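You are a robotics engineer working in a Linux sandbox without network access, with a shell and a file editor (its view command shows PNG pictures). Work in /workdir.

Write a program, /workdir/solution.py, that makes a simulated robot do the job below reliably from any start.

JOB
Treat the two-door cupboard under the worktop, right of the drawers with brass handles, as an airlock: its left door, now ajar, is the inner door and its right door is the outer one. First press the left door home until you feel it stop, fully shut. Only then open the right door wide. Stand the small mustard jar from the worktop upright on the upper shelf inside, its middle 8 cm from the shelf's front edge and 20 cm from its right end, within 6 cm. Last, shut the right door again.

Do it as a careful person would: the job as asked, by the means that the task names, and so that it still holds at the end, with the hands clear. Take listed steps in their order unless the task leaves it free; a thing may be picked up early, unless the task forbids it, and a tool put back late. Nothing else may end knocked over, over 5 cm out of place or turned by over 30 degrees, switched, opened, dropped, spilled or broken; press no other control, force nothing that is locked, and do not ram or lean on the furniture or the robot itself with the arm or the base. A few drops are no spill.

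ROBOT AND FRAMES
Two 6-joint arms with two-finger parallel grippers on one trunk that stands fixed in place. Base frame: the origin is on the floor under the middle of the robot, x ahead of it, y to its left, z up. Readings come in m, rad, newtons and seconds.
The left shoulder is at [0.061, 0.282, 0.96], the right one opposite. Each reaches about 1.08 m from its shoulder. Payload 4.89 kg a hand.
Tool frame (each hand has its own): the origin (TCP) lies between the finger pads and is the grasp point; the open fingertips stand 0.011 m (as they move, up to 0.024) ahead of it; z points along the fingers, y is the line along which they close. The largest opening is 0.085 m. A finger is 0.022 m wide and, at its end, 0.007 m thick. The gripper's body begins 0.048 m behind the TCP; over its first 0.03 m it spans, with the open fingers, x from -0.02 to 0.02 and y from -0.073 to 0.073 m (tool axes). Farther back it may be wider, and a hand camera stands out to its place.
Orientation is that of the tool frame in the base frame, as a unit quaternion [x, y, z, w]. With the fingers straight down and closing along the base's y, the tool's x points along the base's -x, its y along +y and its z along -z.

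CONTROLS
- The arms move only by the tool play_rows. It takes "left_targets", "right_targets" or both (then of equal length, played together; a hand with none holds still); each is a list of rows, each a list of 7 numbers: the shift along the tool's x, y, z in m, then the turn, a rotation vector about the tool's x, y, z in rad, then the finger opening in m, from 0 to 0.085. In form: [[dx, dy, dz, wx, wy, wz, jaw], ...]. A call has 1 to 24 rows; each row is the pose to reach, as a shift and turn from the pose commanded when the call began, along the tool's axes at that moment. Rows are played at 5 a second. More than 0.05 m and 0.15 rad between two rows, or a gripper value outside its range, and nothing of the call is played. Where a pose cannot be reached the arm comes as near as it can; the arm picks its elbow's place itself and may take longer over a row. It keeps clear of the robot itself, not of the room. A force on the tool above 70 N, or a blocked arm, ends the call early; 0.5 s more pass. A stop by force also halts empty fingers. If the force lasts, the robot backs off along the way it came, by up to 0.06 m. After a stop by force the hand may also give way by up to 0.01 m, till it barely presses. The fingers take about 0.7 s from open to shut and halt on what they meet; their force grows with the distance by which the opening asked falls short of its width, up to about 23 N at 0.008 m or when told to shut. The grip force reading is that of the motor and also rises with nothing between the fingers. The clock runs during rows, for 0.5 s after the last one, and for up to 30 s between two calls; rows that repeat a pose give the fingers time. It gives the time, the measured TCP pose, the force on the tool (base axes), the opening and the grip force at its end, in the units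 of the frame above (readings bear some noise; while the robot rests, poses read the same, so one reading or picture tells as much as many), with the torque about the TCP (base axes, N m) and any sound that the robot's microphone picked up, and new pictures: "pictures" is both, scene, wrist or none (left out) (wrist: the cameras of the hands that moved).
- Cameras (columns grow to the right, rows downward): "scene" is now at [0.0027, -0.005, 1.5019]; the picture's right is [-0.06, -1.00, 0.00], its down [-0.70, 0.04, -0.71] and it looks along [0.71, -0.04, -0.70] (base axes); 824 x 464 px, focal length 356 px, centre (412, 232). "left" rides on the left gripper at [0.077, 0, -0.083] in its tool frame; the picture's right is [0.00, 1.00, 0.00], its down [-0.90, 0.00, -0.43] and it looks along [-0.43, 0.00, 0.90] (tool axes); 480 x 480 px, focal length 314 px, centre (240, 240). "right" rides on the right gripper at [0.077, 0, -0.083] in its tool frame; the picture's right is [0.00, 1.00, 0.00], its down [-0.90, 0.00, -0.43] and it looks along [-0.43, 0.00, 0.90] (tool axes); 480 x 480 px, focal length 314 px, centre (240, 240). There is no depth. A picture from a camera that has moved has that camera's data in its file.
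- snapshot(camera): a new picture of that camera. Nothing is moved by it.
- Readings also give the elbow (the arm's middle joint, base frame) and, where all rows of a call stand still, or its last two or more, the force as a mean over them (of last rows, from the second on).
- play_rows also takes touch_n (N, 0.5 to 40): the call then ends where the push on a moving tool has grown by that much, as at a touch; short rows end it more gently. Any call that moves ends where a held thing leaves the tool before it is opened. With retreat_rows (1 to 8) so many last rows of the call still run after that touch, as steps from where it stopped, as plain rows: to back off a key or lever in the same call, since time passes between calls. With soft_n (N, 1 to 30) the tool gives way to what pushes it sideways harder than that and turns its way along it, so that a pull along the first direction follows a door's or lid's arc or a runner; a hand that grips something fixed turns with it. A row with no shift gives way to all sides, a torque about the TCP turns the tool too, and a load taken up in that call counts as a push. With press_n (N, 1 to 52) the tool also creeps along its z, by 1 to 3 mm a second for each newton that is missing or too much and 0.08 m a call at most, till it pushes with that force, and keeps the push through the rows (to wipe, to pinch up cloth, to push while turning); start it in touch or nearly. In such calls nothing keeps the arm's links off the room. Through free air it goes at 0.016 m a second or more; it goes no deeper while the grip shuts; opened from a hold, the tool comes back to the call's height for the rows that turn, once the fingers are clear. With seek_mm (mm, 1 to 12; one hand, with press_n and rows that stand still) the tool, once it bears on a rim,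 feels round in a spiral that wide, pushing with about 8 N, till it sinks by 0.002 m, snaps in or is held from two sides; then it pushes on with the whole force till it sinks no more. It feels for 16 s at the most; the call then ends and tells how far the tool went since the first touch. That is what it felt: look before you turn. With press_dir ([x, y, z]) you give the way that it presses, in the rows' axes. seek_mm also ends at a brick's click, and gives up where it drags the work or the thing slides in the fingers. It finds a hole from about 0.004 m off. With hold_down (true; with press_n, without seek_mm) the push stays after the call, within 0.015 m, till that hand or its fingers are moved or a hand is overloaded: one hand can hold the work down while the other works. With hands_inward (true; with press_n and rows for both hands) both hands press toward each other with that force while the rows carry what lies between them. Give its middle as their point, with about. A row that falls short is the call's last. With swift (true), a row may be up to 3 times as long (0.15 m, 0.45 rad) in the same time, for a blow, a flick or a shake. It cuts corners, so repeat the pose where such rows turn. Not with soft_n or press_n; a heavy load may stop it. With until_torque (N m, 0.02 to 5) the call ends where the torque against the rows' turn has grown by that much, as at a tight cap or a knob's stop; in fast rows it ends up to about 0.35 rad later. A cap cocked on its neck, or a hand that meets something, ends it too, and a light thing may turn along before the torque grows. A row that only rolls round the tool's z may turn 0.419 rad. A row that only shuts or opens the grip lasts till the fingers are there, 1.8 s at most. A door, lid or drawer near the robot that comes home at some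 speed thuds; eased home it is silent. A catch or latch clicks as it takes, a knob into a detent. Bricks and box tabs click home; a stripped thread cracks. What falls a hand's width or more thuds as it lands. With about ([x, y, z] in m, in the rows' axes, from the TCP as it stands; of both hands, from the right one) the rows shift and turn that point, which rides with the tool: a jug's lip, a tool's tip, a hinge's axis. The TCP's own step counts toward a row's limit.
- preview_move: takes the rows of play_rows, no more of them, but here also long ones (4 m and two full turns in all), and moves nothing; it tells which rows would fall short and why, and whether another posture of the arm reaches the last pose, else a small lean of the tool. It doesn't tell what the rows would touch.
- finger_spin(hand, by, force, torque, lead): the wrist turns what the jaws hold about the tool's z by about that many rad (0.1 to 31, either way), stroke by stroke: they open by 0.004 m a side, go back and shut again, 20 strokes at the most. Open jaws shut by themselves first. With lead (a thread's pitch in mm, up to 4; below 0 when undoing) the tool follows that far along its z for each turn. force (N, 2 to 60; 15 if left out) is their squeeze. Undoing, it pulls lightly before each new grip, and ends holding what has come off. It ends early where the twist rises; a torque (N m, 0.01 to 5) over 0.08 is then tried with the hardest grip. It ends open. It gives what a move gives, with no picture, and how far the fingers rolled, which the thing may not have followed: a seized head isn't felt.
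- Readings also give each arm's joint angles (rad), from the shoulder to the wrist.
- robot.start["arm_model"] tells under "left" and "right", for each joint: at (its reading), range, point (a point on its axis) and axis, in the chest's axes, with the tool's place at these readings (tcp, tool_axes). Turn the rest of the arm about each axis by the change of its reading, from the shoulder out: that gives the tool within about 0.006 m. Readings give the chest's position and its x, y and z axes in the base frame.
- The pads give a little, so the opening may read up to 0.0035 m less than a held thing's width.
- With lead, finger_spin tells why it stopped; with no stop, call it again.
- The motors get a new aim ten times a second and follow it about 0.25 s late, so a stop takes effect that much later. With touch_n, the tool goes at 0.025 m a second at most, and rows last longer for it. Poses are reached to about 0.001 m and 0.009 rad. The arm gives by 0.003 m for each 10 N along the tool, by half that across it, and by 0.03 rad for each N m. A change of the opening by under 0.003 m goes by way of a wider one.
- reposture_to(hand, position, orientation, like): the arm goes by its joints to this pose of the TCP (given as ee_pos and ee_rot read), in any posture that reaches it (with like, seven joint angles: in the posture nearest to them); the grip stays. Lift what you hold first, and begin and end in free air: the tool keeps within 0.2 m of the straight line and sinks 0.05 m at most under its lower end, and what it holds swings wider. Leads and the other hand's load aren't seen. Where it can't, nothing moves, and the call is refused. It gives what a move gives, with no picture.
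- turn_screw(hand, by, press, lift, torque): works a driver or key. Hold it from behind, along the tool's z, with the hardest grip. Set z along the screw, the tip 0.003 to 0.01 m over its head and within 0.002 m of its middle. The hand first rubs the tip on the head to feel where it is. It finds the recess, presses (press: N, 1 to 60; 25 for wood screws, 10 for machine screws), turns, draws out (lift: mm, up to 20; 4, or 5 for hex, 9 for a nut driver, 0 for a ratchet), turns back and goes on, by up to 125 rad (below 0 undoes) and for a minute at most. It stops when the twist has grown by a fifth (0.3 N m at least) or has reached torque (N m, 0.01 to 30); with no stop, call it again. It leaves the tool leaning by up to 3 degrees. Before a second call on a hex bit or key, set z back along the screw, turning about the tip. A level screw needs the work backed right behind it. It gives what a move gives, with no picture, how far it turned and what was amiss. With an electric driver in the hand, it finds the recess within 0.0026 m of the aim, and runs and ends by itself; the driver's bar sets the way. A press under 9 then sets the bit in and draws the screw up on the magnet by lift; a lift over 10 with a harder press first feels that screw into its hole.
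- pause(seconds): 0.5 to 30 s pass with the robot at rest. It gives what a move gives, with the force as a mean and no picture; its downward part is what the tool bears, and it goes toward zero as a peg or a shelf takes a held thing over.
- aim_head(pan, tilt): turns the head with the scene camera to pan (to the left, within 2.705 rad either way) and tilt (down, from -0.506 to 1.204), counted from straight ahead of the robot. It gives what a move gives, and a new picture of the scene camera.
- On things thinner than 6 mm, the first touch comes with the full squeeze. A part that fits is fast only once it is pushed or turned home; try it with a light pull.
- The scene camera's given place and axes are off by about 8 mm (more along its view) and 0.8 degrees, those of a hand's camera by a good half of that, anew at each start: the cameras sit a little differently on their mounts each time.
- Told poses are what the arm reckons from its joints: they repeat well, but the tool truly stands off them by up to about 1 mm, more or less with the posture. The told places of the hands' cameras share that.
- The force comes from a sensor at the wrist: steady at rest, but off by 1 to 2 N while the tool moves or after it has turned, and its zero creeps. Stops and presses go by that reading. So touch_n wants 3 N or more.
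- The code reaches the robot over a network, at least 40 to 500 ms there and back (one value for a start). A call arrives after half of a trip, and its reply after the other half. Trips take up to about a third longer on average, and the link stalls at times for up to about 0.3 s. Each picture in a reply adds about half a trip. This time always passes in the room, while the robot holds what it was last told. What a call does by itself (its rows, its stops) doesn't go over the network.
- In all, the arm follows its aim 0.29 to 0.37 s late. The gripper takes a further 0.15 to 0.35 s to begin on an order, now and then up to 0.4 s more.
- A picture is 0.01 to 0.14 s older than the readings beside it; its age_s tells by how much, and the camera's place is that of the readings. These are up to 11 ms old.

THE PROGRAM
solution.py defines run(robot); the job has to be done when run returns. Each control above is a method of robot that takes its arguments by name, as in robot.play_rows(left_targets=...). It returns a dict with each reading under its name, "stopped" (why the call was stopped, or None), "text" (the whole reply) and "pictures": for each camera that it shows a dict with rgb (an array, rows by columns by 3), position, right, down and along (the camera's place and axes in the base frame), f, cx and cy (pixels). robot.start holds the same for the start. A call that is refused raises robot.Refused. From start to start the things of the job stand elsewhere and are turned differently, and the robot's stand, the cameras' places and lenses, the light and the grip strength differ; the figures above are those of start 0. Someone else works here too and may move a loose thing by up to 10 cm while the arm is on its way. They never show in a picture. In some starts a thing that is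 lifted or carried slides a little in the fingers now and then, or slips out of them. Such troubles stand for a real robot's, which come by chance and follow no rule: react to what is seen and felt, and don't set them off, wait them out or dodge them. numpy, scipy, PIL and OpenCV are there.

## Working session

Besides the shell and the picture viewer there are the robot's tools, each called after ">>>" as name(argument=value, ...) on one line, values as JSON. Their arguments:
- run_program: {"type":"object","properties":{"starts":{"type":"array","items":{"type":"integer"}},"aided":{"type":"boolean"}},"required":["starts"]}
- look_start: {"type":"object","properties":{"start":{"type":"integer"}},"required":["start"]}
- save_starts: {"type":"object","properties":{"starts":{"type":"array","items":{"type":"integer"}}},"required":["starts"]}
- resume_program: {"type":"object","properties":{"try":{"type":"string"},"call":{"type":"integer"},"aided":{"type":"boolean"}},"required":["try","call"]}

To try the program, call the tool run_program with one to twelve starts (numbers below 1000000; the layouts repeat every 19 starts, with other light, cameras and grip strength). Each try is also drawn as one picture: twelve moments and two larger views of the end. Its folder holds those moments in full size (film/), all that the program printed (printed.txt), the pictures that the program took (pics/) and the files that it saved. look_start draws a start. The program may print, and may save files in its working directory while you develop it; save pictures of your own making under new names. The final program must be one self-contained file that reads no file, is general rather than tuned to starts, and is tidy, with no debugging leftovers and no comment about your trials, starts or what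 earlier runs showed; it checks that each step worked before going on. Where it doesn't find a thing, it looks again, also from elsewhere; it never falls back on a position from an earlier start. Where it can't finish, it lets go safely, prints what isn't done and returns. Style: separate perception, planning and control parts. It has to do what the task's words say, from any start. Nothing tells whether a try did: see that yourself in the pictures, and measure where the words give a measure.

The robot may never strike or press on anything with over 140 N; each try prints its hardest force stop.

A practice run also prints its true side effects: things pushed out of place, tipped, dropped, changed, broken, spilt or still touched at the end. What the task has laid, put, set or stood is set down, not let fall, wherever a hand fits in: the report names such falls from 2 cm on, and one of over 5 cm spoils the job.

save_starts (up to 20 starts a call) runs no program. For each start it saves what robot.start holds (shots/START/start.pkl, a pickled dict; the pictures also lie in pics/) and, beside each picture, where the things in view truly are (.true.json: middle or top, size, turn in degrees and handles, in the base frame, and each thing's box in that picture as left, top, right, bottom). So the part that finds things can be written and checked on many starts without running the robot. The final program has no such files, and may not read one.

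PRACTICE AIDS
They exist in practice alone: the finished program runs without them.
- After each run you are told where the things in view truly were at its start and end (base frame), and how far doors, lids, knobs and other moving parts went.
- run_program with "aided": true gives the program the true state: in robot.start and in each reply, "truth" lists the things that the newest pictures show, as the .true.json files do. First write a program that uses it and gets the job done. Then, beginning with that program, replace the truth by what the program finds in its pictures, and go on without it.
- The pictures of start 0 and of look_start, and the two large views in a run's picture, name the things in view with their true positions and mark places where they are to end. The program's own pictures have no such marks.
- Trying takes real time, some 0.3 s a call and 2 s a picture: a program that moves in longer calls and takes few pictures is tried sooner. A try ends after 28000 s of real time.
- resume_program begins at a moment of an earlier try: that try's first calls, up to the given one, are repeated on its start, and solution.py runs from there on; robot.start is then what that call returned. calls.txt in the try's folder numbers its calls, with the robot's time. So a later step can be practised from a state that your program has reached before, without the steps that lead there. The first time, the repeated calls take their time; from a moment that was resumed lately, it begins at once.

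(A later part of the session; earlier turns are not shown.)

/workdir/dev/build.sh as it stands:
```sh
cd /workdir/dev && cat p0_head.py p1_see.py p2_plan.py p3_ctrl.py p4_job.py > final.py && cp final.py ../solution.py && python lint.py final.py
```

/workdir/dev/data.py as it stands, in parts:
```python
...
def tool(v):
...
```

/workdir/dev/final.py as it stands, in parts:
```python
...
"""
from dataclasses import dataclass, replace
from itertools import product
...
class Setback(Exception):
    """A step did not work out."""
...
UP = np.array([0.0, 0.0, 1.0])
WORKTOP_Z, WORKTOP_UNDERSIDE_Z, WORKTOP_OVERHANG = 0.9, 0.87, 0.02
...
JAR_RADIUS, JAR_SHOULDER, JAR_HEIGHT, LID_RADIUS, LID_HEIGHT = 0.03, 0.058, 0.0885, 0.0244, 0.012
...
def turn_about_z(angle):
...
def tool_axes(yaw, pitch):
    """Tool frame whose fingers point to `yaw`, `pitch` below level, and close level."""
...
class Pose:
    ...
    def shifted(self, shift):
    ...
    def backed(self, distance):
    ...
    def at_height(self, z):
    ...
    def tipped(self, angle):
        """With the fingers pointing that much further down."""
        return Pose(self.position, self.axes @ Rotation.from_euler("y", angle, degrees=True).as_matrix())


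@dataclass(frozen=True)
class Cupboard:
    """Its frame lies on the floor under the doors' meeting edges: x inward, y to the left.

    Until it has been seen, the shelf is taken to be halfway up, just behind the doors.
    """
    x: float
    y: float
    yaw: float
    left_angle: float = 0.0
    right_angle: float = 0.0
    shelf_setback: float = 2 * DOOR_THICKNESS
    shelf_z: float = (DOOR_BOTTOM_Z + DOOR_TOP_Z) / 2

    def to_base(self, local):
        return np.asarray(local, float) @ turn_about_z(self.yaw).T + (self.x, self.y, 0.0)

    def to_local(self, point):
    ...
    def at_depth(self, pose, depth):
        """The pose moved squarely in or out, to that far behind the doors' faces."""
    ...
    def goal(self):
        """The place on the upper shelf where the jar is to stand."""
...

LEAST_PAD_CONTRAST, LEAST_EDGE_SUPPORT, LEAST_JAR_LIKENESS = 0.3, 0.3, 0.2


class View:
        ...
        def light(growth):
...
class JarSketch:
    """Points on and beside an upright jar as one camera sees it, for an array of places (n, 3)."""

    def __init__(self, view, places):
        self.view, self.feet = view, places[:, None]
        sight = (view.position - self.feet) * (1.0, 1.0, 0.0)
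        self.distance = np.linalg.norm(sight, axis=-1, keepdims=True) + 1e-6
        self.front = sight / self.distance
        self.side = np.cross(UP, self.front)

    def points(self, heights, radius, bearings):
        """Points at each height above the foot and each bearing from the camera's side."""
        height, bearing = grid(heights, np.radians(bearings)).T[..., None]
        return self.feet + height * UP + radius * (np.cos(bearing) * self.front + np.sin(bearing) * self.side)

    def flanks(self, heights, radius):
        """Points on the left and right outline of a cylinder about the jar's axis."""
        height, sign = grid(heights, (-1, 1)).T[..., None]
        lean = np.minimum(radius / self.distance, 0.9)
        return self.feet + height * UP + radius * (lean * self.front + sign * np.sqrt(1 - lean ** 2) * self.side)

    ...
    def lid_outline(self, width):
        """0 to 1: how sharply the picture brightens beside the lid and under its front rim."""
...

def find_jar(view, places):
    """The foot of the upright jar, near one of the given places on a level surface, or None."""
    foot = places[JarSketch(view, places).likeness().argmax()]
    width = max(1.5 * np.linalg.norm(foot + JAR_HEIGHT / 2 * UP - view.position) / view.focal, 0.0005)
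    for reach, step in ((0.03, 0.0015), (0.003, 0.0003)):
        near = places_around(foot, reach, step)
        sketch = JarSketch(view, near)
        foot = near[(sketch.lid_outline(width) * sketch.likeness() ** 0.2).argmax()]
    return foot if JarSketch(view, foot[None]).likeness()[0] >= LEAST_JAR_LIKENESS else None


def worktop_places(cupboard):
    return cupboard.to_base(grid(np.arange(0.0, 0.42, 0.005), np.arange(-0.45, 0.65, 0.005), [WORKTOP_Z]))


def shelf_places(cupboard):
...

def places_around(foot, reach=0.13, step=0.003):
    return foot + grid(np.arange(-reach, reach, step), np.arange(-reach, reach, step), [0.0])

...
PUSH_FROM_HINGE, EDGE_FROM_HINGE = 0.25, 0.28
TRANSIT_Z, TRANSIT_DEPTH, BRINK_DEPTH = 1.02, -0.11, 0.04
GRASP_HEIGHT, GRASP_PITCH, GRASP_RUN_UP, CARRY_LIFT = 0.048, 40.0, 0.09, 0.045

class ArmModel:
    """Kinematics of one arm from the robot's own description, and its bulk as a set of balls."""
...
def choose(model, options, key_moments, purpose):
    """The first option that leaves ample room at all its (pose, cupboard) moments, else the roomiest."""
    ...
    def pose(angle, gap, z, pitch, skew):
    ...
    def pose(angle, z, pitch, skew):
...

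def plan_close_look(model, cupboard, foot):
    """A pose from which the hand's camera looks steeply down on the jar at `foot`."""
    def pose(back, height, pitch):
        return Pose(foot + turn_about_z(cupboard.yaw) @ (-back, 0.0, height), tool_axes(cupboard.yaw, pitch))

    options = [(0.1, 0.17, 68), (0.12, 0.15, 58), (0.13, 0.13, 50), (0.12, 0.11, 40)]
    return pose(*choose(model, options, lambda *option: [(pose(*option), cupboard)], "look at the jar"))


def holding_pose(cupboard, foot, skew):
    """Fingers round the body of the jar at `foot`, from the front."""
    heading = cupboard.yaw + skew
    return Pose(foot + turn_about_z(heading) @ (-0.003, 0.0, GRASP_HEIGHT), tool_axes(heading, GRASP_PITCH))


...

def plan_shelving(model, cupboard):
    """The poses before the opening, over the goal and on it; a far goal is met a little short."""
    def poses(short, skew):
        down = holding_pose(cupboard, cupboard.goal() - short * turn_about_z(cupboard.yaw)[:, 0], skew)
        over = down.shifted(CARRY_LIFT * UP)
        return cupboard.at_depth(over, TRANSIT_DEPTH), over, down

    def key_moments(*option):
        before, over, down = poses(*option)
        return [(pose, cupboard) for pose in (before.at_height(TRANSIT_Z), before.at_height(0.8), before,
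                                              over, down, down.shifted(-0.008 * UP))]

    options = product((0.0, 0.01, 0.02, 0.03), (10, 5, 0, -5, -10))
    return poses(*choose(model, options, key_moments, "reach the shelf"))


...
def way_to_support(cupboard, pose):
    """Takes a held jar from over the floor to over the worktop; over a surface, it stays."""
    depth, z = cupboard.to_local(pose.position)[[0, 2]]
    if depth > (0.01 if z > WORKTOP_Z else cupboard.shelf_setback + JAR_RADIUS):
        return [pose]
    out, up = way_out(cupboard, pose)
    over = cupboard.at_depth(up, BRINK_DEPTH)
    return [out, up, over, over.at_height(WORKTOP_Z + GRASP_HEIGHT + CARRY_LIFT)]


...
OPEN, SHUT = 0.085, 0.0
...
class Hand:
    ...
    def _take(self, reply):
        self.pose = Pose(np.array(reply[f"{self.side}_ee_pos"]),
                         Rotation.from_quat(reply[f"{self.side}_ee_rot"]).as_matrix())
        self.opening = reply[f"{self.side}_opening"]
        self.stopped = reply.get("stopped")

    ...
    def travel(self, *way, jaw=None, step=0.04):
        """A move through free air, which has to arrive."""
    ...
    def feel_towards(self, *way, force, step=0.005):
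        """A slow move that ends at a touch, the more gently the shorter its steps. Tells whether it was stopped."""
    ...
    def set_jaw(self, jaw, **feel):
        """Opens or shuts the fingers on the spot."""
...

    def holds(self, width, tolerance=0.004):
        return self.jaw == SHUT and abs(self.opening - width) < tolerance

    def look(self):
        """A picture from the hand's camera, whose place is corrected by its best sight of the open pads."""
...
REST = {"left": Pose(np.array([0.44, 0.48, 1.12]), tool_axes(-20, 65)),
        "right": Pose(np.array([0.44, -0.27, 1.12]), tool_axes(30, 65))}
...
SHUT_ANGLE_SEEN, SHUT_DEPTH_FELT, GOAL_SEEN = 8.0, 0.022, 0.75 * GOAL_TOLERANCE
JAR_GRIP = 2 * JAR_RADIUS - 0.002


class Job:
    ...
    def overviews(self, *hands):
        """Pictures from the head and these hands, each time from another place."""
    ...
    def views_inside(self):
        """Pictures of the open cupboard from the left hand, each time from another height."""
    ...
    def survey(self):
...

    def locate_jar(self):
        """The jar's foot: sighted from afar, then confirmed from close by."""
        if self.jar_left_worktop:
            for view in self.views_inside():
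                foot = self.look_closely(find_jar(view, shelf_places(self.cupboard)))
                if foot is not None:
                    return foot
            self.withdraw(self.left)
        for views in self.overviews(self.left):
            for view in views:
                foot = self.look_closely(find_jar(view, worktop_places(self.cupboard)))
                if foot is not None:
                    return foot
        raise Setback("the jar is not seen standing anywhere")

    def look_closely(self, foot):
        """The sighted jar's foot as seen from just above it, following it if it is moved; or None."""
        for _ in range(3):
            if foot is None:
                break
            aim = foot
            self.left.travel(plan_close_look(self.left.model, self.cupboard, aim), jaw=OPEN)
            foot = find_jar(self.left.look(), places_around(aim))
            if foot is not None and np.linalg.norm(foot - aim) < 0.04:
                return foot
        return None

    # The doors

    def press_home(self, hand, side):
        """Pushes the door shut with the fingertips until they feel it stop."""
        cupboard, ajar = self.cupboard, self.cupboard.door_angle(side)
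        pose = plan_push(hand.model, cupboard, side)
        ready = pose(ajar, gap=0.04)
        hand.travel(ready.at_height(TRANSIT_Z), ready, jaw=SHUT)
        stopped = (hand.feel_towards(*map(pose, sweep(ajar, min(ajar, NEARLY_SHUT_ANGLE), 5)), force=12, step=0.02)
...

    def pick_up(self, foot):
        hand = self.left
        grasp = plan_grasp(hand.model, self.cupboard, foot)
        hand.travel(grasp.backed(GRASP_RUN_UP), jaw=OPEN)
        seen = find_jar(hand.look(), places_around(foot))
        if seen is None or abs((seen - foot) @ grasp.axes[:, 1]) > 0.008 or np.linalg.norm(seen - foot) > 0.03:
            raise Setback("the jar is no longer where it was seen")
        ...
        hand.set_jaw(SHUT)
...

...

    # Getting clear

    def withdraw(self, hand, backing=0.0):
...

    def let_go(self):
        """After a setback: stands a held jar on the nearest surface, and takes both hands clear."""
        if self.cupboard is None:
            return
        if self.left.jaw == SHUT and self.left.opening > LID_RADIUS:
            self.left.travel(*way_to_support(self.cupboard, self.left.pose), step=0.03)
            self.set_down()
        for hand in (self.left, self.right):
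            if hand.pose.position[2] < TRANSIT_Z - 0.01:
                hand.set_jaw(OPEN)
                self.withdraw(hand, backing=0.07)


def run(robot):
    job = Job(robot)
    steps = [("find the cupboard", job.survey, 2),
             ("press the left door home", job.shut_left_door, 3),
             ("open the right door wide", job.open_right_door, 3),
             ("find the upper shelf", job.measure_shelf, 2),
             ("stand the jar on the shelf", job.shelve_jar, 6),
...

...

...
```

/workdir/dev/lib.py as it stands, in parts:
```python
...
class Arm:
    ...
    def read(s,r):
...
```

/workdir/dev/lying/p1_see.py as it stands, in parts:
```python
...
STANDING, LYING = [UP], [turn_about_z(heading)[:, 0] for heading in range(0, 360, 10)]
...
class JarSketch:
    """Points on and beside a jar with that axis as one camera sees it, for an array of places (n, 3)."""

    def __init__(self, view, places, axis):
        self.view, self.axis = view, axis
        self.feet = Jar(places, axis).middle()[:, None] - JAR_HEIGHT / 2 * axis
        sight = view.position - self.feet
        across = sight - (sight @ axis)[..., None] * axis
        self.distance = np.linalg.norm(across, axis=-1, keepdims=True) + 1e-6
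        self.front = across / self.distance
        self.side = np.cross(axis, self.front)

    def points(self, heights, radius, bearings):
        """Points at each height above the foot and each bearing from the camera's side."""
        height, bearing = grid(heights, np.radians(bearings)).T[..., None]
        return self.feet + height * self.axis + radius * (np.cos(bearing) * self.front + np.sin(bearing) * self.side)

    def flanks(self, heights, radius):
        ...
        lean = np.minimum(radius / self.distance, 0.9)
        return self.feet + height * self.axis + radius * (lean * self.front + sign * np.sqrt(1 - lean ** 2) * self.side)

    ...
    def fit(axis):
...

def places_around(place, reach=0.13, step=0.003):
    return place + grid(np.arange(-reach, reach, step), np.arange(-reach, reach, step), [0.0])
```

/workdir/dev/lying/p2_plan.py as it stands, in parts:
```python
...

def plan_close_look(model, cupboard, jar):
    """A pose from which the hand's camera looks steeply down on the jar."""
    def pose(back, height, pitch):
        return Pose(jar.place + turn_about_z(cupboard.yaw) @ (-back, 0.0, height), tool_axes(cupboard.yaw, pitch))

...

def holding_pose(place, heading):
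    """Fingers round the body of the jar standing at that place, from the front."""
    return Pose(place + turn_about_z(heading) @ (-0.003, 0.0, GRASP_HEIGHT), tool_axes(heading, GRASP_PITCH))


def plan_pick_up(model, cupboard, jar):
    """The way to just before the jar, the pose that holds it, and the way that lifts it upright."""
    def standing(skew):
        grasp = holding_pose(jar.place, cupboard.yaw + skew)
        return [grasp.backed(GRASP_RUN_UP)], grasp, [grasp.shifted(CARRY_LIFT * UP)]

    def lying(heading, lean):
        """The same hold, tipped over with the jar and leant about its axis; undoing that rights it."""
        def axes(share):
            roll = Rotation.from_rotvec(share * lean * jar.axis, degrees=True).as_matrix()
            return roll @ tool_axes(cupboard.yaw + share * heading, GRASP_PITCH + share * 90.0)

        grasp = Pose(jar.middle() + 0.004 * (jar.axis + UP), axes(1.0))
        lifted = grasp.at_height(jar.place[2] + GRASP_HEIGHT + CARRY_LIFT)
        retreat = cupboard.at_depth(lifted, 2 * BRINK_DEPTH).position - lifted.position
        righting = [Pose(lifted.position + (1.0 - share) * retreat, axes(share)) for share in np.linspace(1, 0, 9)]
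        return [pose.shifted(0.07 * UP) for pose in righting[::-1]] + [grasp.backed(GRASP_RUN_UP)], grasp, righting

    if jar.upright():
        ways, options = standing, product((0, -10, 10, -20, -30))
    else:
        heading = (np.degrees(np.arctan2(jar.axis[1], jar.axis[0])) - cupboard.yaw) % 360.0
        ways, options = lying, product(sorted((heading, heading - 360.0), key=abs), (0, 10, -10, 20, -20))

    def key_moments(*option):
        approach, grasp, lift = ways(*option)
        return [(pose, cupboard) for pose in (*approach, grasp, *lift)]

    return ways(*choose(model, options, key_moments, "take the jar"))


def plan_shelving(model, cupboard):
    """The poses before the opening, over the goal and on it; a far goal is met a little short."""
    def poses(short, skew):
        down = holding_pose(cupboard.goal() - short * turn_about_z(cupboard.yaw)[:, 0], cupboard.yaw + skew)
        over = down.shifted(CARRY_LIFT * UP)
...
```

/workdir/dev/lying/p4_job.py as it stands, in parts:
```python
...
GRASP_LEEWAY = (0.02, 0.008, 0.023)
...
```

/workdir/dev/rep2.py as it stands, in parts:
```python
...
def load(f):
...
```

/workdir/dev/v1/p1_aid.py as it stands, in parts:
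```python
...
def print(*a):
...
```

```bash
cd /workdir/dev && mkdir -p v2 && cp p0_head.py p1_see.py p2_plan.py p3_ctrl.py p4_job.py final.py v2/ && cat > ed.py <<'E'
def edit(f,pairs):
    s=open(f).read()
    for a,b in pairs:
        if isinstance(a,tuple):
            i=s.index(a[0]);j=s.index(a[1],i) if a[1] else len(s);s=s[:i]+b+s[j:]
        else:
            assert s.count(a)==1,(f,a,s.count(a))
            s=s.replace(a,b)
    open(f,'w').write(s)
E
python - <<'E'
from ed import edit
edit('p0_head.py',[
("from dataclasses import","from contextlib import suppress\nfrom dataclasses import"),
('''degrees=True).as_matrix())

''','''degrees=True).as_matrix())

    def rolled(self, angle):
        return Pose(self.position, self.axes @ turn_about_z(angle))


@dataclass(frozen=True)
class Jar:
    """The place under its middle on the surface that bears it, and its axis from foot to lid."""
    place: np.ndarray
    axis: np.ndarray

    def upright(self):
        return self.axis[2] > 0.5

    def middle(self):
        return self.place + (JAR_HEIGHT / 2 if self.upright() else JAR_RADIUS) * UP

''')])
edit('p1_see.py',[
("LEAST_JAR_LIKENESS = 0.3, 0.3, 0.2\n","LEAST_JAR_LIKENESS = 0.3, 0.3, 0.2\nSTANDING, LYING = [UP], [turn_about_z(heading)[:, 0] for heading in range(0, 360, 10)]\n"),
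(('    """Points on and beside an upright jar','    def points('),'''    """Points on and beside a jar with that axis as one camera sees it, for an array of places (n, 3)."""

    def __init__(self, view, places, axis):
        self.view, self.axis = view, axis
        self.feet = Jar(places, axis).middle()[:, None] - JAR_HEIGHT / 2 * axis
        sight = view.position - self.feet
        across = sight - (sight @ axis)[..., None] * axis
        self.distance = np.linalg.norm(across, axis=-1, keepdims=True) + 1e-6
        self.front = across / self.distance
        self.side = np.cross(axis, self.front)

'''),
("height * UP + radius * (np.cos","height * self.axis + radius * (np.cos"),
("height * UP + radius * (lean","height * self.axis + radius * (lean"),
(('def find_jar(','def worktop_places'),'''def fit_jar(view, places, axis):
    """The best match for a jar with that axis near one of the places: its likeness, its outline, the jar."""
    place = places[JarSketch(view, places, axis).likeness().argmax()]
    width = max(1.5 * np.linalg.norm(Jar(place, axis).middle() - view.position) / view.focal, 0.0005)
    for reach, step in ((0.03, 0.0015), (0.003, 0.0003)):
        near = places_around(place, reach, step)
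        sketch = JarSketch(view, near, axis)
        likeness, outline = sketch.likeness(), sketch.lid_outline(width)
        best = (outline * likeness ** 0.2).argmax()
        place = near[best]
    return likeness[best], outline[best], Jar(place, axis)


def find_jar(view, places, axes):
    """The jar with one of these axes, near one of these places on a level surface; or None."""
    likeness, _, jar = max((fit_jar(view, places, axis) for axis in axes), key=lambda fit: fit[0] * fit[1])
    return jar if likeness >= LEAST_JAR_LIKENESS else None


'''),
("def places_around(foot, reach=0.13, step=0.003):\n    return foot +","def places_around(place, reach=0.13, step=0.003):\n    return place +"),
])
edit('p2_plan.py',[
("1.02, -0.11, 0.04","1.02, -0.11, 0.08"),
("GRASP_HEIGHT, GRASP_PITCH, GRASP_RUN_UP, CARRY_LIFT = 0.048, 40.0, 0.09, 0.045","GRASP_HEIGHT, GRASP_PITCH, GRASP_RUN_UP = 0.048, 40.0, 0.09\nWORKTOP_LIFT, SHELF_LIFT = 0.035, 0.045"),
("def plan_close_look(model, cupboard, foot):\n    \"\"\"A pose from which the hand's camera looks steeply down on the jar at `foot`.","def plan_close_look(model, cupboard, jar):\n    \"\"\"A pose from which the hand's camera looks steeply down on the jar."),
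("return Pose(foot + turn_about_z(cupboard.yaw) @ (-back","return Pose(jar.place + turn_about_z(cupboard.yaw) @ (-back"),
(("def holding_pose(","def plan_shelving"),'''def holding_pose(place, heading):
    """Fingers round the body of the jar standing at that place."""
    return Pose(place + turn_about_z(heading) @ (-0.003, 0.0, GRASP_HEIGHT), tool_axes(heading, GRASP_PITCH))


def choose_pick_up(model, cupboard, options, ways):
    """The best of these ways to take the jar: each an approach, the pose that holds it, and a lift."""
    def key_moments(*option):
        approach, grasp, lift = ways(*option)
        return [(pose, cupboard) for pose in (*approach, grasp, *lift)]

    return ways(*choose(model, options, key_moments, "take the jar"))


def plan_pick_up(model, cupboard, jar):
    """Takes a standing jar from the front."""
    def ways(skew):
        grasp = holding_pose(jar.place, cupboard.yaw + skew)
        return [grasp.backed(GRASP_RUN_UP)], grasp, [grasp.shifted(WORKTOP_LIFT * UP)]

    return choose_pick_up(model, cupboard, product((0, -10, 10, -20, -30)), ways)


def plan_turning(model, cupboard, jar, from_lid):
    """Takes a lying jar from one end, with the fingers at 45 degrees to it and the camera on top.

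    From the lid's end, half a roll of the wrist stands it up. From the foot's end, it can only be
    laid crosswise, which brings the lid's end within reach.
    """
    forward = -jar.axis if from_lid else jar.axis
    first_yaw = np.degrees(np.arctan2(forward[1], forward[0]))

    def ways(lean, last_yaw, roll):
        def axes(share):
            leaning = Rotation.from_rotvec((1 - share) * lean * jar.axis, degrees=True).as_matrix()
            return (leaning @ tool_axes(first_yaw + share * (last_yaw - first_yaw), 45.0)
                    @ turn_about_z(roll * (1 - share * from_lid)))

        grasp = Pose(jar.middle(), axes(0.0)).backed(0.011)
        ready, lifted = grasp.backed(GRASP_RUN_UP), grasp.at_height(WORKTOP_Z + GRASP_HEIGHT + WORKTOP_LIFT)
        shift = cupboard.at_depth(lifted, BRINK_DEPTH).position - lifted.position
        shares = np.linspace(0.0, 1.0, 7)
        return ([ready.at_height(TRANSIT_Z).rolled(roll * (share - 1)) for share in shares] + [ready], grasp,
                [Pose(lifted.position + share * shift, axes(share)) for share in shares])

    last_yaws = (first_yaw / 2, 0.0) if from_lid else (-100, 100, -80, 80)
    return choose_pick_up(model, cupboard, product((0, 10, -10, 20, -20), last_yaws, (180, -180)), ways)


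'''),
("holding_pose(cupboard, cupboard.goal() - short * turn_about_z(cupboard.yaw)[:, 0], skew)","holding_pose(cupboard.goal() - short * turn_about_z(cupboard.yaw)[:, 0], cupboard.yaw + skew)"),
("over = down.shifted(CARRY_LIFT * UP)","over = down.shifted(SHELF_LIFT * UP)"),
("WORKTOP_Z + GRASP_HEIGHT + CARRY_LIFT","WORKTOP_Z + GRASP_HEIGHT + SHELF_LIFT"),
])
edit('p3_ctrl.py',[
('''        self.stopped = reply''','''        self.joints = np.array(reply[f"{self.side}_joint angles"])
        self.stopped = reply'''),
('''    def holds(self''','''    def unwind(self):
        """Rolls the tool back to where the arm's last joint began."""
        sense = self.model.axes[-1] @ self.model.tool.axes[:, 2]
        roll = sense * np.degrees(self.model.home[-1] - self.joints[-1])
        self.travel(*[self.pose.rolled(share * roll) for share in (0.25, 0.5, 0.75, 1.0)])

    def holds(self'''),
])
edit('p4_job.py',[
("JAR_GRIP = 2 * JAR_RADIUS - 0.002\n","JAR_GRIP, GRASP_LEEWAY, CARRY_STEP = 2 * JAR_RADIUS - 0.002, (0.02, 0.008, 0.023), 0.012\n"),
(("    def locate_jar","    # The doors"),'''    def locate_jar(self):
        """The jar: sighted from afar, then confirmed from close by."""
        if self.jar_left_worktop:
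            for view in self.views_inside():
                jar = self.look_closely(find_jar(view, shelf_places(self.cupboard), STANDING), STANDING)
                if jar is not None:
                    return jar
            self.withdraw(self.left)
        for views in self.overviews(self.left):
            for axes, view in product((STANDING, LYING), views):
                jar = self.look_closely(find_jar(view, worktop_places(self.cupboard), axes), STANDING + LYING)
                if jar is not None:
                    return jar
        raise Setback("the jar is not to be found")

    def look_closely(self, jar, axes):
        """The sighted jar as seen from just above it, following it if it is moved; or None."""
        for _ in range(3):
            if jar is None:
                break
            sighting = jar
            self.left.travel(plan_close_look(self.left.model, self.cupboard, sighting), jaw=OPEN)
            jar = find_jar(self.left.look(), places_around(sighting.place), axes)
            if jar is not None and np.linalg.norm(jar.place - sighting.place) < 0.04:
                return jar
        return None

'''),
(("    def pick_up","    # Getting clear"),'''    def pick_up(self, hand, jar, approach, grasp, lift):
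        hand.travel(*approach, jaw=OPEN)
        seen = find_jar(hand.look(), places_around(jar.place), [jar.axis])
        if seen is None or (np.abs((seen.place - jar.place) @ grasp.axes) > GRASP_LEEWAY).any():
            raise Setback("the jar is no longer where it was seen")
        if hand.feel_towards(grasp, force=5):
            raise Setback("the fingers met something on their way round the jar")
        hand.set_jaw(SHUT)
        self.check_grip(hand)
        self.carry(hand, *lift)

    def check_grip(self, hand):
        if not hand.holds(JAR_GRIP):
            raise Setback("the jar is not held by its body")

    def carry(self, hand, *way):
        """Moves the held jar gently, low over the surface."""
        hand.travel(*way, step=CARRY_STEP)
        self.check_grip(hand)

    def set_down(self, hand):
        """Lowers the held jar until it is felt to rest, and lets go."""
        if not hand.feel_towards(hand.pose.shifted(-(SHELF_LIFT + 0.02) * UP), force=4, step=0.003):
            raise Setback("the jar was not felt to come down on anything")
        hand.set_jaw(OPEN)

    def turn_jar(self, jar):
        """Stands the lying jar up with the hand that can, or else lays it so that one can."""
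        plan = None
        for from_lid, hand in product((True, False), (self.left, self.right)):
            with suppress(Setback):
                plan = plan_turning(hand.model, self.cupboard, jar, from_lid)
                break
        if plan is None:
            raise Setback("the jar lies where neither hand can take it")
        self.left.travel(REST["left"])
        self.pick_up(hand, jar, *plan)
        self.set_down(hand)
        self.withdraw(hand, backing=GRASP_RUN_UP)
        hand.unwind()
        hand.travel(REST[hand.side])

    def standing_jar(self):
        """The jar, stood up again if it has fallen over."""
        for _ in range(3):
            jar = self.locate_jar()
            if jar.upright():
                return jar
            self.turn_jar(jar)
        raise Setback("the jar is not yet seen standing again")

    def at_goal(self, jar):
        return jar is not None and np.linalg.norm(jar.place - self.cupboard.goal()) < GOAL_SEEN

    def shelve_jar(self):
        hand, cupboard = self.left, self.cupboard
        before, over, down = plan_shelving(hand.model, cupboard)
        jar = self.standing_jar()
        if not self.at_goal(jar):
            self.pick_up(hand, jar, *plan_pick_up(hand.model, cupboard, jar))
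            if hand.pose.position[2] > WORKTOP_Z:
                outside = before.at_height(hand.pose.position[2])
                self.carry(hand, cupboard.at_depth(outside, BRINK_DEPTH))
                self.jar_left_worktop = True
                hand.travel(outside, before, over)
            else:
                self.carry(hand, over)
            self.set_down(hand)
            hand.travel(down.backed(GRASP_RUN_UP), step=0.02)
            if not self.at_goal(find_jar(hand.look(), shelf_places(cupboard), STANDING)):
                raise Setback("the jar is not seen standing at its place")
        self.withdraw(hand)
        hand.travel(REST["left"])

'''),
(("        if self.left.jaw == SHUT and","def run("),'''        for hand in (self.left, self.right):
            if hand.jaw == SHUT and hand.opening > LID_RADIUS:
                hand.travel(*way_to_support(self.cupboard, hand.pose), step=0.03)
                self.set_down(hand)
            if hand.pose.position[2] < TRANSIT_Z - 0.01:
                hand.set_jaw(OPEN)
                self.withdraw(hand, backing=0.07)
            hand.unwind()
            hand.travel(REST[hand.side], jaw=OPEN)


'''),
("stands a held jar on the nearest surface","sets a held jar down on the nearest surface"),
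])
E
sh build.sh; cat > t11.py <<'E'
import pickle,numpy as np,final as F,itertools,time
st=pickle.load(open('/workdir/shots/2/start.pkl','rb'));M={'l':F.ArmModel(st,'left'),'r':F.ArmModel(st,'right')}
print([k for k in st if 'joint' in k],M['l'].limits.round(1))
for X,Y in ((0.635,0.25),(0.735,0.15),(0.785,0.15),(0.835,0.15)):
  c=F.Cupboard(X,Y,0,0,98,0.037,0.52)
  for d,y in ((0.0,0.0),(0.1,-0.15),(0.1,0.1),(0.2,0.0)):
    o=[];t=time.time()
    for h in range(-180,180,30):
        j=F.Jar(np.array([X+d,Y+y,0.9]),F.turn_about_z(h)[:,0]);r='--'
        for fl,k in itertools.product((True,False),'lr'):
            try: F.plan_turning(M[k],c,j,fl);r=k+('U' if fl else 't');break
            except F.Setback: pass
        o.append(r)
    print(X,'%.1f %5.2f'%(d,y),*o,'%.1fs'%((time.time()-t)/12))
E
python t11.py
```

```text
unused ['_', '__init__', 'run']
undefined []
check_grip {'self'}
set_down {'self'}
['left_joint angles', 'right_joint angles'] [[-3.  -1.7  0.   0.  -1.2 -3.  -3.1]
 [ 3.   2.   0.   2.9  4.8  3.   3.1]]
0.635 0.0  0.00 lU lU lU lU lU lU lt lU lU lU lU lU 0.3s
0.635 0.1 -0.15 lU lU lU lU rU lt lt lU lU lU lU lU 0.4s
0.635 0.1  0.10 lU lU lU lU lU lt lt lt lU lU lU lU 0.4s
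0.635 0.2  0.00 lU lU lU lU lt lt lt lt lU lU lU lU 0.7s
0.735 0.0  0.00 lU lU lU lU rU lt lt lU lU lU lU lU 0.3s
0.735 0.1 -0.15 lU lU lU rU rU lt -- rt lU lU lU lU 1.1s
0.735 0.1  0.10 lU lU lU lU lt lt lt lt lU lU lU lU 0.6s
0.735 0.2  0.00 lU lU lU lt lt lt lt lt lt lU lU lU 0.8s
0.785 0.0  0.00 lU lU lU lU rU lt lt lt lU lU lU lU 0.5s
0.785 0.1 -0.15 lU lU lU rU lt lt -- rt rt lU lU lU 1.4s
0.785 0.1  0.10 lU lU lU lU lt lt lt lt lt lU lU lU 0.9s
0.785 0.2  0.00 lU lU lU lt lt lt lt lt -- lU lU lU 1.3s
0.835 0.0  0.00 lU lU lU lU rU lt -- -- lU lU lU lU 1.6s
0.835 0.1 -0.15 lU lU rU rU lt lt -- rt rt lU lU lU 1.6s
0.835 0.1  0.10 lU lU lU lt lt lt lt lt lt lU lU lU 0.9s
0.835 0.2  0.00 lU lU -- -- lt lt -- -- -- -- lU lU 2.2s
```

```bash
cd /workdir/dev && sed -i 's/(-100, 100, -80, 80)/(-125, 125, -110, 110, -90, 90)/' p2_plan.py && sh build.sh >/dev/null; cat > t11.py <<'E'
import pickle,numpy as np,final as F,itertools,time
from multiprocessing import Pool
st=pickle.load(open('/workdir/shots/2/start.pkl','rb'));M={'l':F.ArmModel(st,'left'),'r':F.ArmModel(st,'right')}
def row(a):
    (X,Y),(d,y)=a;c=F.Cupboard(X,Y,0,0,98,0.037,0.52);o=[]
    for h in range(-180,180,30):
        j=F.Jar(np.array([X+d,Y+y,0.9]),F.turn_about_z(h)[:,0]);r=''
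        for _ in range(3):
            p=None
            for fl,k in itertools.product((True,False),'lr'):
                try: p=F.plan_turning(M[k],c,j,fl);break
                except F.Setback: pass
            if p is None: r+='!';break
            r+=k.upper() if fl else k
            if fl: break
            g,e=p[1],p[2][-1];ax=e.axes@g.axes.T@j.axis;m=e.position+e.axes@g.axes.T@(j.middle()-g.position)
            j=F.Jar(np.array([m[0],m[1],0.9]),ax)
        o.append('%-3s'%r)
    return '%.3f %.1f %5.2f '%(X,d,y)+' '.join(o)
with Pool(4) as P: print(*P.map(row,list(itertools.product(((0.635,0.25),(0.735,0.15),(0.785,0.15),(0.835,0.15)),((0.0,0.0),(0.1,-0.15),(0.1,0.1),(0.2,0.0))))),sep='\n')
E
OMP_NUM_THREADS=1 python t11.py
```

```text
0.635 0.0  0.00 L   L   L   L   L   L   lL  L   L   L   L   L  
0.635 0.1 -0.15 L   L   L   L   R   lL  lL  L   L   L   L   L  
0.635 0.1  0.10 L   L   L   L   L   lL  lL  lL  L   L   L   L  
0.635 0.2  0.00 L   L   L   L   lL  lL  lL  lL  L   L   L   L  
0.735 0.0  0.00 L   L   L   L   R   lL  lL  L   L   L   L   L  
0.735 0.1 -0.15 L   L   L   R   R   lL  !   rL  L   L   L   L  
0.735 0.1  0.10 L   L   L   L   lL  lL  lL  lL  L   L   L   L  
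0.735 0.2  0.00 L   L   L   lL  lL  lL  lL  lL  lL  L   L   L  
0.785 0.0  0.00 L   L   L   L   R   lL  !   rL  L   L   L   L  
0.785 0.1 -0.15 L   L   L   R   lR  lR  !   rL  rL  L   L   L  
0.785 0.1  0.10 L   L   L   L   lL  lL  lL  lL  lL  L   L   L  
0.785 0.2  0.00 L   L   L   lL  lL  lL  !   !   !   L   L   L  
0.835 0.0  0.00 L   L   L   L   R   lR  !   !   L   L   L   L  
0.835 0.1 -0.15 L   L   R   R   lR  lR  !   rL  rL  L   L   L  
0.835 0.1  0.10 L   L   L   lL  lL  lL  lL  !   !   L   L   L  
0.835 0.2  0.00 L   L   !   !   lR  lR  !   !   !   !   L   L  
```

```bash
cd /workdir/dev && python - <<'E'
import json
for t in json.load(open('/workdir/shots/15/pics/000_scene.true.json'))['things']:
    if t['name'] in('mustard jar','lid'): print(t)
E
cat > p8_topple.py <<'E'


import pickle, builtins
def log(*a):
    with open('log.txt','a') as f: builtins.print(*a,file=f)
def run(robot):
    T={};rec=[]
    class R:
        Refused=robot.Refused;start=robot.start
        def __getattr__(s,k): return getattr(robot,k)
        def snapshot(s,camera):
            r=robot.snapshot(camera=camera)
            T['now']={t['name']:t for t in r.get('truth',[]) if t['name'] in('mustard jar','lid')}
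            if 'mustard jar' in T['now']: T['jar']=T['now']
            return r
        def play_rows(s,**k):
            r=robot.play_rows(**k);h='left' if 'left_targets' in k else 'right'
            log('  ',h[0],r['time'],r[h+'_ee_pos'],r[h+'_force'],r[h+'_opening'],r[h+'_joint angles'][-1],(r['stopped'] or '')[:70])
            return r
    real=find_jar
    def spy(view,places,axes):
        j=real(view,places,axes)
        rec.append(dict(light=view.light.astype(np.float16),yellow=view.yellow.astype(np.float16),cam={k:getattr(view,k) for k in('position','axes','focal','centre','size')},lo=places.min(0),hi=places.max(0),n=len(axes),truth=T.get('now'),last=T.get('jar'),cycle=T.get('cycle')))
        t=T['jar']['mustard jar']
        log('  # find',len(axes),view.position.round(2),None if j is None else ((1000*(j.middle()-t['centre'])).round(),j.axis.round(2)))
        return j
    globals()['find_jar']=spy
    job=Job(R());job.survey();c=job.cupboard;h=job.left
    rng=np.random.default_rng(int(robot.start['left_ee_pos'][0]*1e4)+SEED)
    def true():
        h.travel(REST['left']);job.robot.snapshot(camera='scene');return T['now'].get('mustard jar')
    for k,heading in enumerate(rng.permutation(HEADINGS)[:COUNT]+rng.uniform(-15,15,COUNT)):
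        T['cycle']=k;t=true()
        if t is None or t['tilt']>10: break
        d=turn_about_z(heading)[:,0];jar=Jar(np.array([*t['centre'][:2],0.9]),UP)
        place=c.to_base((rng.uniform(0.07,0.13),rng.uniform(-0.12,0.08),0.9))-0.075*d
        place=c.to_base(np.maximum(c.to_local(place),(0.03,-0.2,0)))
        a,g,l=plan_pick_up(h.model,c,jar);h.travel(a[0].at_height(1.04),*a,g,jaw=OPEN);h.set_jaw(SHUT)
        e=holding_pose(place,0);h.travel(g.shifted(0.01*UP),e.shifted(0.01*UP),e,step=0.02);h.set_jaw(OPEN);h.travel(e.backed(0.09))
        ax=tool_axes(0,60);p0=Pose(place+0.097*UP-0.06*d-[0.011,0,0],ax)
        h.travel(p0.at_height(1.05),jaw=SHUT);h.travel(p0,p0.shifted(0.105*d),p0.shifted(0.105*d+0.06*UP),step=0.015)
        robot.pause(seconds=2);h.jaw=OPEN;t=true()
        if t is None: print('lost');break
        log('CYCLE',k,heading,T['now']);o='%d push %d: at %s tilt %d ->'%(k,heading,c.to_local(t['centre'])[:2].round(2),t['tilt'])
        for _ in range(2):
            try: job.standing_jar();break
            except Setback as s: o+=' [%s]'%str(s)[:50];log('SETBACK',s);job.let_go()
        t=true();print(o,t and 'tilt %d'%t['tilt'])
    pickle.dump(rec,open('rec.pkl','wb'))
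SEED,COUNT,HEADINGS=0,4,[180,-135,-90,-45,0,45,90,135]
E
cat final.py p8_topple.py > ../solution.py
```

```text
{'name': 'mustard jar', 'centre': [0.793, 0.303, 0.943], 'size': [0.06, 0.06, 0.086], 'yaw': 93.0, 'tilt': 0, 'foot_top_z': [0.9, 0.986], 'box': [388, 122, 411, 151]}
{'name': 'lid', 'centre': [0.793, 0.303, 0.983], 'size': [0.051, 0.051, 0.013], 'yaw': 93.0, 'tilt': 0, 'foot_top_z': [0.976, 0.989], 'box': [389, 111, 409, 126]}
```

>>> run_program(starts=[15,2,7], aided=true)

```text
start 15: the program ran to its end; ended at 255 s after 109 calls; force stops 0; side effects: mustard jar tipped; picture: runs/015_start15/film.png
truly, at the start (base frame, m): left crockery cupboard door middle [0.575, 0.458, 0.511], turned to 20.0 degrees (shut 0.0, open 108.0); right crockery cupboard door middle [0.644, 0.051, 0.511], turned to 0.0 degrees (shut 0.0, open 108.0); mustard jar middle [0.793, 0.303, 0.943], turned 93.0 degrees; lid middle [0.793, 0.303, 0.983], turned 93.0 degrees; wire hook hanger middle [0.748, -0.25, 0.945], turned -90.0 degrees
truly, at the end (base frame, m): left crockery cupboard door middle [0.575, 0.458, 0.511], turned to 20.0 degrees (shut 0.0, open 108.0); right crockery cupboard door middle [0.644, 0.051, 0.511], turned to 0.0 degrees (shut 0.0, open 108.0); mustard jar middle [0.766, 0.253, 0.93], turned -46.0 degrees; wire hook hanger middle [0.748, -0.25, 0.945], turned -90.0 degrees; pak choi leaf middle [0.743, -0.389, 0.957], turned 76.0 degrees; cress leaf middle [0.752, -0.352, 0.953], turned -53.0 degrees; radish sprout middle [0.754, -0.396, 0.972], turned -169.0 degrees; pak choi leaf middle [0.753, -0.411, 0.965], turned -164.0 degrees; cress leaf middle [0.759, -0.385, 0.95], turned -124.0 degrees; cress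 sprig middle [0.762, -0.373, 0.949], turned -80.0 degrees; lettuce leaf middle [0.782, -0.351, 0.967], turned 70.0 degrees; cress sprig middle [0.773, -0.4, 0.982], turned 50.0 degrees; radish sprout middle [0.781, -0.31, 0.967], turned -68.0 degrees; cress leaf middle [0.768, -0.39, 0.957], turned -144.0 degrees; cress leaf middle [0.776, -0.339, 0.943], turned -116.0 degrees; cress sprig middle [0.789, -0.332, 0.966], turned 171.0 degrees
truly, parts that move: left crockery cupboard door turns from 0 (shut) to 108 (open) degrees: 20 at the start, 20 to 20 on the way, 20 at the end; right crockery cupboard door turns from 0 (shut) to 108 (open) degrees: 0 at the start, 0 to 0 on the way, 0 at the end
0 push 97: at [ 0.13 -0.08] tilt 90 -> tilt 0
1 push 51: at [ 0.13 -0.  ] tilt 90 -> [the jar is not to be found] [the jar is not to be found] tilt 90

start 2: the program crashed; ended at 336 s after 131 calls; force stops 0; side effects: mustard jar tipped; picture: runs/015_start2/film.png
truly, at the start (base frame, m): left crockery cupboard door middle [0.675, 0.358, 0.511], turned to 20.0 degrees (shut 0.0, open 108.0); right crockery cupboard door middle [0.744, -0.049, 0.511], turned to 0.0 degrees (shut 0.0, open 108.0); mustard jar middle [0.847, 0.17, 0.943], turned 80.0 degrees; wire hook hanger middle [0.848, -0.35, 0.945], turned -90.0 degrees; lid middle [0.847, 0.17, 0.983], turned 80.0 degrees
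truly, at the end (base frame, m): left crockery cupboard door middle [0.675, 0.358, 0.511], turned to 20.0 degrees (shut 0.0, open 108.0); right crockery cupboard door middle [0.744, -0.049, 0.511], turned to 0.0 degrees (shut 0.0, open 108.0); mustard jar middle [0.809, 0.108, 0.93], turned 144.0 degrees; lid middle [0.785, 0.075, 0.93], turned 144.0 degrees; grey bowl middle [1.069, 0.08, 0.946], turned -90.0 degrees; pak choi leaf middle [1.102, 0.101, 0.911], turned 141.0 degrees; steel measuring cup middle [1.06, 0.325, 0.932], turned -90.0 degrees; cress sprig middle [1.1, 0.055, 0.917], turned 57.0 degrees; big measuring spoon middle [1.015, 0.502, 0.909], turned -90.0 degrees; salt dish middle [1.174, 0.31, 0.923], turned -90.0 degrees; small measuring spoon middle [1.075, 0.503, 0.906], turned -90.0 degrees
truly, parts that move: left crockery cupboard door turns from 0 (shut) to 108 (open) degrees: 20 at the start, 20 to 20 on the way, 20 at the end; right crockery cupboard door turns from 0 (shut) to 108 (open) degrees: 0 at the start, 0 to 0 on the way, 0 at the end; top drawer slides from 0 (shut) to 475 (open) mm: 0 at the start, 0 to 0 on the way, 0 at the end
0 push -101: at [ 0.08 -0.01] tilt 90 -> tilt 0
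Traceback (most recent call last):
  File "solution.py", line 1071, in run
    try: job.standing_jar();break
         ~~~~~~~~~~~~~~~~^^
  File "solution.py", line 954, in standing_jar
    self.turn_jar(jar)
    ~~~~~~~~~~~~~^^^^^
  File "solution.py", line 944, in turn_jar
    self.withdraw(hand, backing=GRASP_RUN_UP)
    ~~~~~~~~~~~~~^^^^^^^^^^^^^^^^^^^^^^^^^^^^
  File "solution.py", line 984, in withdraw
    hand.travel(backed, *way_out(self.cupboard, backed))
    ~~~~~~~~~~~^^^^^^^^^^^^^^^^^^^^^^^^^^^^^^^^^^^^^^^^^
  File "solution.py", line 710, in travel
    raise Setback(f"the {self.side} hand did not arrive ({self.stopped or 'out of reach'})")
<run_path>.Setback: the left hand did not arrive (out of reach)

During handling of the above exception, another exception occurred:

Traceback (most recent call last):
  File "solution.py", line 1072, in run
    except Setback as s: o+=' [%s]'%str(s)[:50];log('SETBACK',s);job.let_go()
                                                                 ~~~~~~~~~~^^
  File "solution.py", line 996, in let_go
    self.withdraw(hand, backing=0.07)
    ~~~~~~~~~~~~~^^^^^^^^^^^^^^^^^^^^
  File "solution.py", line 984, in withdraw
    hand.travel(backed, *way_out(self.cupboard, backed))
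    ~~~~~~~~~~~^^^^^^^^^^^^^^^^^^^^^^^^^^^^^^^^^^^^^^^^^
  File "solution.py", line 710, in travel
    raise Setback(f"the {self.side} hand did not arrive ({self.stopped or 'out of reach'})")
<run_path>.Setback: the left hand did not arrive (out of reach)

start 7: the program ran to its end; ended at 309 s after 127 calls; force stops 0; side effects: mustard jar tipped; picture: runs/015_start7/film.png
truly, at the start (base frame, m): left crockery cupboard door middle [0.725, 0.358, 0.511], turned to 20.0 degrees (shut 0.0, open 108.0); right crockery cupboard door middle [0.794, -0.049, 0.511], turned to 0.0 degrees (shut 0.0, open 108.0); mustard jar middle [0.989, 0.262, 0.943], turned -22.0 degrees; top crockery cupboard shelf top [1.082, 0.15, 0.52], turned -90.0 degrees
truly, at the end (base frame, m): left crockery cupboard door middle [0.725, 0.358, 0.511], turned to 20.0 degrees (shut 0.0, open 108.0); right crockery cupboard door middle [0.794, -0.049, 0.511], turned to 0.0 degrees (shut 0.0, open 108.0); mustard jar middle [0.871, 0.077, 0.93], turned -99.0 degrees
truly, parts that move: left crockery cupboard door turns from 0 (shut) to 108 (open) degrees: 20 at the start, 20 to 20 on the way, 20 at the end; right crockery cupboard door turns from 0 (shut) to 108 (open) degrees: 0 at the start, 0 to 0 on the way, 0 at the end; top drawer slides from 0 (shut) to 475 (open) mm: 0 at the start, 0 to 0 on the way, 0 at the end
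0 push 189: at [0.09 0.03] tilt 90 -> tilt 0
1 push -5: at [ 0.1  -0.08] tilt 90 -> [the jar is not to be found] [the jar is no longer where it was seen] tilt 90
```

```bash
cd /workdir/runs && for n in 15 2 7; do echo == $n; grep -E 'CYCLE|# find|SETBACK' 015_start$n/log.txt | sed -E "s/array//g; s/'size.*'yaw'/yaw/; s/\{'mustard jar': \{'name': 'mustard jar',//; s/ +/ /g" | cut -c1-100 | head -14; done; tail -14 015_start2/log.txt | cut -c1-150
```

```text
== 15
CYCLE 0 97.71382916861825 'centre': [0.757, 0.177, 0.93], yaw: -178.0, 'tilt': 90, 'foot_top_z': [0.
 # find 1 [0. 0.01 1.5 ] None
 # find 1 [0.34 0.52 1.16] None
 # find 36 [0. 0.01 1.5 ] (([ 2., 10., 0.]), ([-0.17, 0.98, 0. ]))
 # find 37 [0.56 0.19 1.12] (([-4., 1., 0.]), ([0., 1., 0.]))
 # find 1 [0.75 0.25 1.12] (([-2., 0., 0.]), ([0., 1., 0.]))
 # find 1 [0. 0.01 1.5 ] (([-1., 5., 1.]), ([0., 0., 1.]))
 # find 37 [0.51 0.19 1.12] (([-1., 0., 1.]), ([0., 0., 1.]))
CYCLE 1 51.49452373264273 'centre': [0.766, 0.253, 0.93], yaw: -46.0, 'tilt': 90, 'foot_top_z': [0.8
 # find 1 [0. 0.01 1.5 ] None
 # find 1 [0.34 0.52 1.16] None
 # find 36 [0. 0.01 1.5 ] (([-24., 508., 0.]), ([-0.64, 0.77, 0. ]))
 # find 37 [0.54 0.77 1.12] None
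 # find 36 [0.34 0.52 1.16] (([-16., 14., 0.]), ([0.5 , 0.87, 0. ]))
== 2
CYCLE 0 -101.39584704635271 'centre': [0.812, 0.146, 0.93], yaw: 79.0, 'tilt': 90, 'foot_top_z': [0.
 # find 1 [0. 0.01 1.5 ] None
 # find 1 [0.34 0.52 1.16] None
 # find 36 [0. 0.01 1.5 ] (([12., 5., 0.]), ([-0.17, -0.98, 0. ]))
 # find 37 [0.62 0.15 1.12] (([-2., 1., 0.]), ([-0.17, -0.98, 0. ]))
 # find 1 [0.8 0.07 1.12] (([2., 0., 0.]), ([-0.17, -0.98, 0. ]))
 # find 1 [0. 0.01 1.5 ] (([12., 7., 1.]), ([0., 0., 1.]))
 # find 37 [0.63 0.15 1.12] (([-1., 1., 1.]), ([0., 0., 1.]))
CYCLE 1 -55.28807129428299 'centre': [0.812, 0.116, 0.93], yaw: -143.0, 'tilt': 90, 'foot_top_z': [0
 # find 1 [0. 0.01 1.5 ] None
 # find 1 [0.34 0.52 1.16] None
 # find 36 [0. 0.01 1.5 ] (([-52., 641., 0.]), ([-0.77, 0.64, 0. ]))
 # find 37 [0.55 0.76 1.12] None
 # find 36 [0.34 0.52 1.16] (([-31., 70., 0.]), ([-0.34, -0.94, 0. ]))
== 7
CYCLE 0 189.61392161814393 'centre': [0.869, 0.186, 0.93], yaw: -84.0, 'tilt': 90, 'foot_top_z': [0.
 # find 1 [0. 0.01 1.5 ] None
 # find 1 [0.34 0.52 1.16] (([-20., 482., 14.]), ([0., 0., 1.]))
 # find 37 [0.65 0.67 1.12] None
 # find 36 [0. 0.01 1.5 ] (([-41., 21., 0.]), ([-0.77, -0.64, 0. ]))
 # find 37 [0.63 0.21 1.12] (([-17., 3., 0.]), ([-0.98, -0.17, 0. ]))
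 # find 1 [0.78 0.18 1.11] (([1., 6., 0.]), ([-0.98, -0.17, 0. ]))
 # find 1 [0. 0.01 1.5 ] (([-32., 3., 1.]), ([0., 0., 1.]))
 # find 37 [0.63 0.2 1.12] (([-0., 0., 1.]), ([0., 0., 1.]))
CYCLE 1 -5.895112014186454 'centre': [0.871, 0.077, 0.93], yaw: -99.0, 'tilt': 90, 'foot_top_z': [0.
 # find 1 [0. 0.01 1.5 ] None
 # find 1 [0.34 0.52 1.16] (([-17., 593., 14.]), ([0., 0., 1.]))
 # find 37 [0.65 0.67 1.12] None
 # find 36 [0. 0.01 1.5 ] None
  # find 37 [0.6  0.11 1.12] (array([-5., -1.,  0.]), array([ 0.64, -0.77,  0.  ]))
   l 304.7 [0.4406, 0.4806, 1.1204] [-0.2, -0.2, 0.0] 0.0853 -1.103 
   l 310.4 [0.7619, 0.1706, 1.0184] [1.2, -1.8, -0.2] 0.0853 0.527 
   l 315.1 [0.7613, 0.1689, 1.0014] [2.4, -3.4, -0.5] 0.0853 2.417 
  # find 1 [0.76 0.17 1.12] (array([-2., -6.,  0.]), array([ 0.64, -0.77,  0.  ]))
   l 320.6 [0.8031, 0.1204, 0.938] [-0.1, -0.1, -0.2] 0.0853 2.494 
   l 322.8 [0.8031, 0.121, 0.9386] [0.3, -0.3, 2.2] 0.06 2.499 
   l 326.9 [0.8108, 0.1199, 0.9827] [-0.7, 1.2, -3.7] 0.06 0.82 
   l 331.1 [0.8105, 0.1203, 0.9386] [0.1, 0.0, -1.2] 0.06 0.82 stopped in row 18 (left hand): the force on the tool changed by as muc
   l 332.5 [0.8105, 0.1202, 0.9386] [-0.3, -0.4, 0.1] 0.0853 0.822 
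   l 333.8 [0.8319, 0.1519, 0.9761] [-0.1, 0.3, -0.3] 0.0853 0.789 
SETBACK the left hand did not arrive (out of reach)
   l 334.9 [0.8316, 0.1519, 0.9764] [-0.1, -0.1, 0.1] 0.0853 0.787 
   l 336.0 [0.8318, 0.1541, 0.9789] [-0.3, -0.3, -0.5] 0.0853 0.785 
```

```bash
cd /workdir/dev && cat > t12.py <<'E'
import pickle,glob,sys,numpy as np,cv2,json
T=[]
for r in ('015_start15','015_start2','015_start7'):
    rec=pickle.load(open(f'/workdir/runs/{r}/rec.pkl','rb')) if glob.glob(f'/workdir/runs/{r}/rec.pkl') else []
    seen=set()
    for f in sorted(glob.glob(f'/workdir/runs/{r}/pics/*.png')):
        p=json.load(open(f[:-4]+'.json'))
        for k,x in enumerate(rec):
            t=x['truth'].get('mustard jar')
            if x['cycle']!=1 or not t or np.linalg.norm(x['cam']['position']-p['position'])>0.02: continue
            im=cv2.imread(f)
            if np.abs(np.log(cv2.GaussianBlur(im.astype(np.float32),(0,0),.8).mean(2)+12)-x['light']).mean()>0.003: continue
            key=tuple(np.round(p['position'],1))
            if key in seen or len(seen)>=6: break
            seen.add(key);b=t['box'];cx,cy=(b[0]+b[2])//2,(b[1]+b[3])//2;s=int(max(b[2]-b[0],b[3]-b[1])*0.9)
            c=cv2.resize(cv2.getRectSubPix(im,(2*s,2*s),(cx,cy)),(220,220),interpolation=cv2.INTER_CUBIC)
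            if 'scene' not in f: c=c[::-1,::-1].copy()
            cv2.putText(c,'%s %s'%(f.split('_')[-1][:-4],np.round(p['position'],2)),(2,14),0,0.42,(255,0,0),1);T.append(c);break
while len(T)%6: T.append(T[0]*0)
cv2.imwrite('m.png',np.vstack([np.hstack(T[i:i+6]) for i in range(0,len(T),6)]))
E
python t12.py
```

```text
Traceback (most recent call last):
  File "/workdir/dev/t12.py", line 15, in <module>
    seen.add(key);b=t['box'];cx,cy=(b[0]+b[2])//2,(b[1]+b[3])//2;s=int(max(b[2]-b[0],b[3]-b[1])*0.9)
                    ~^^^^^^^
KeyError: 'box'
```

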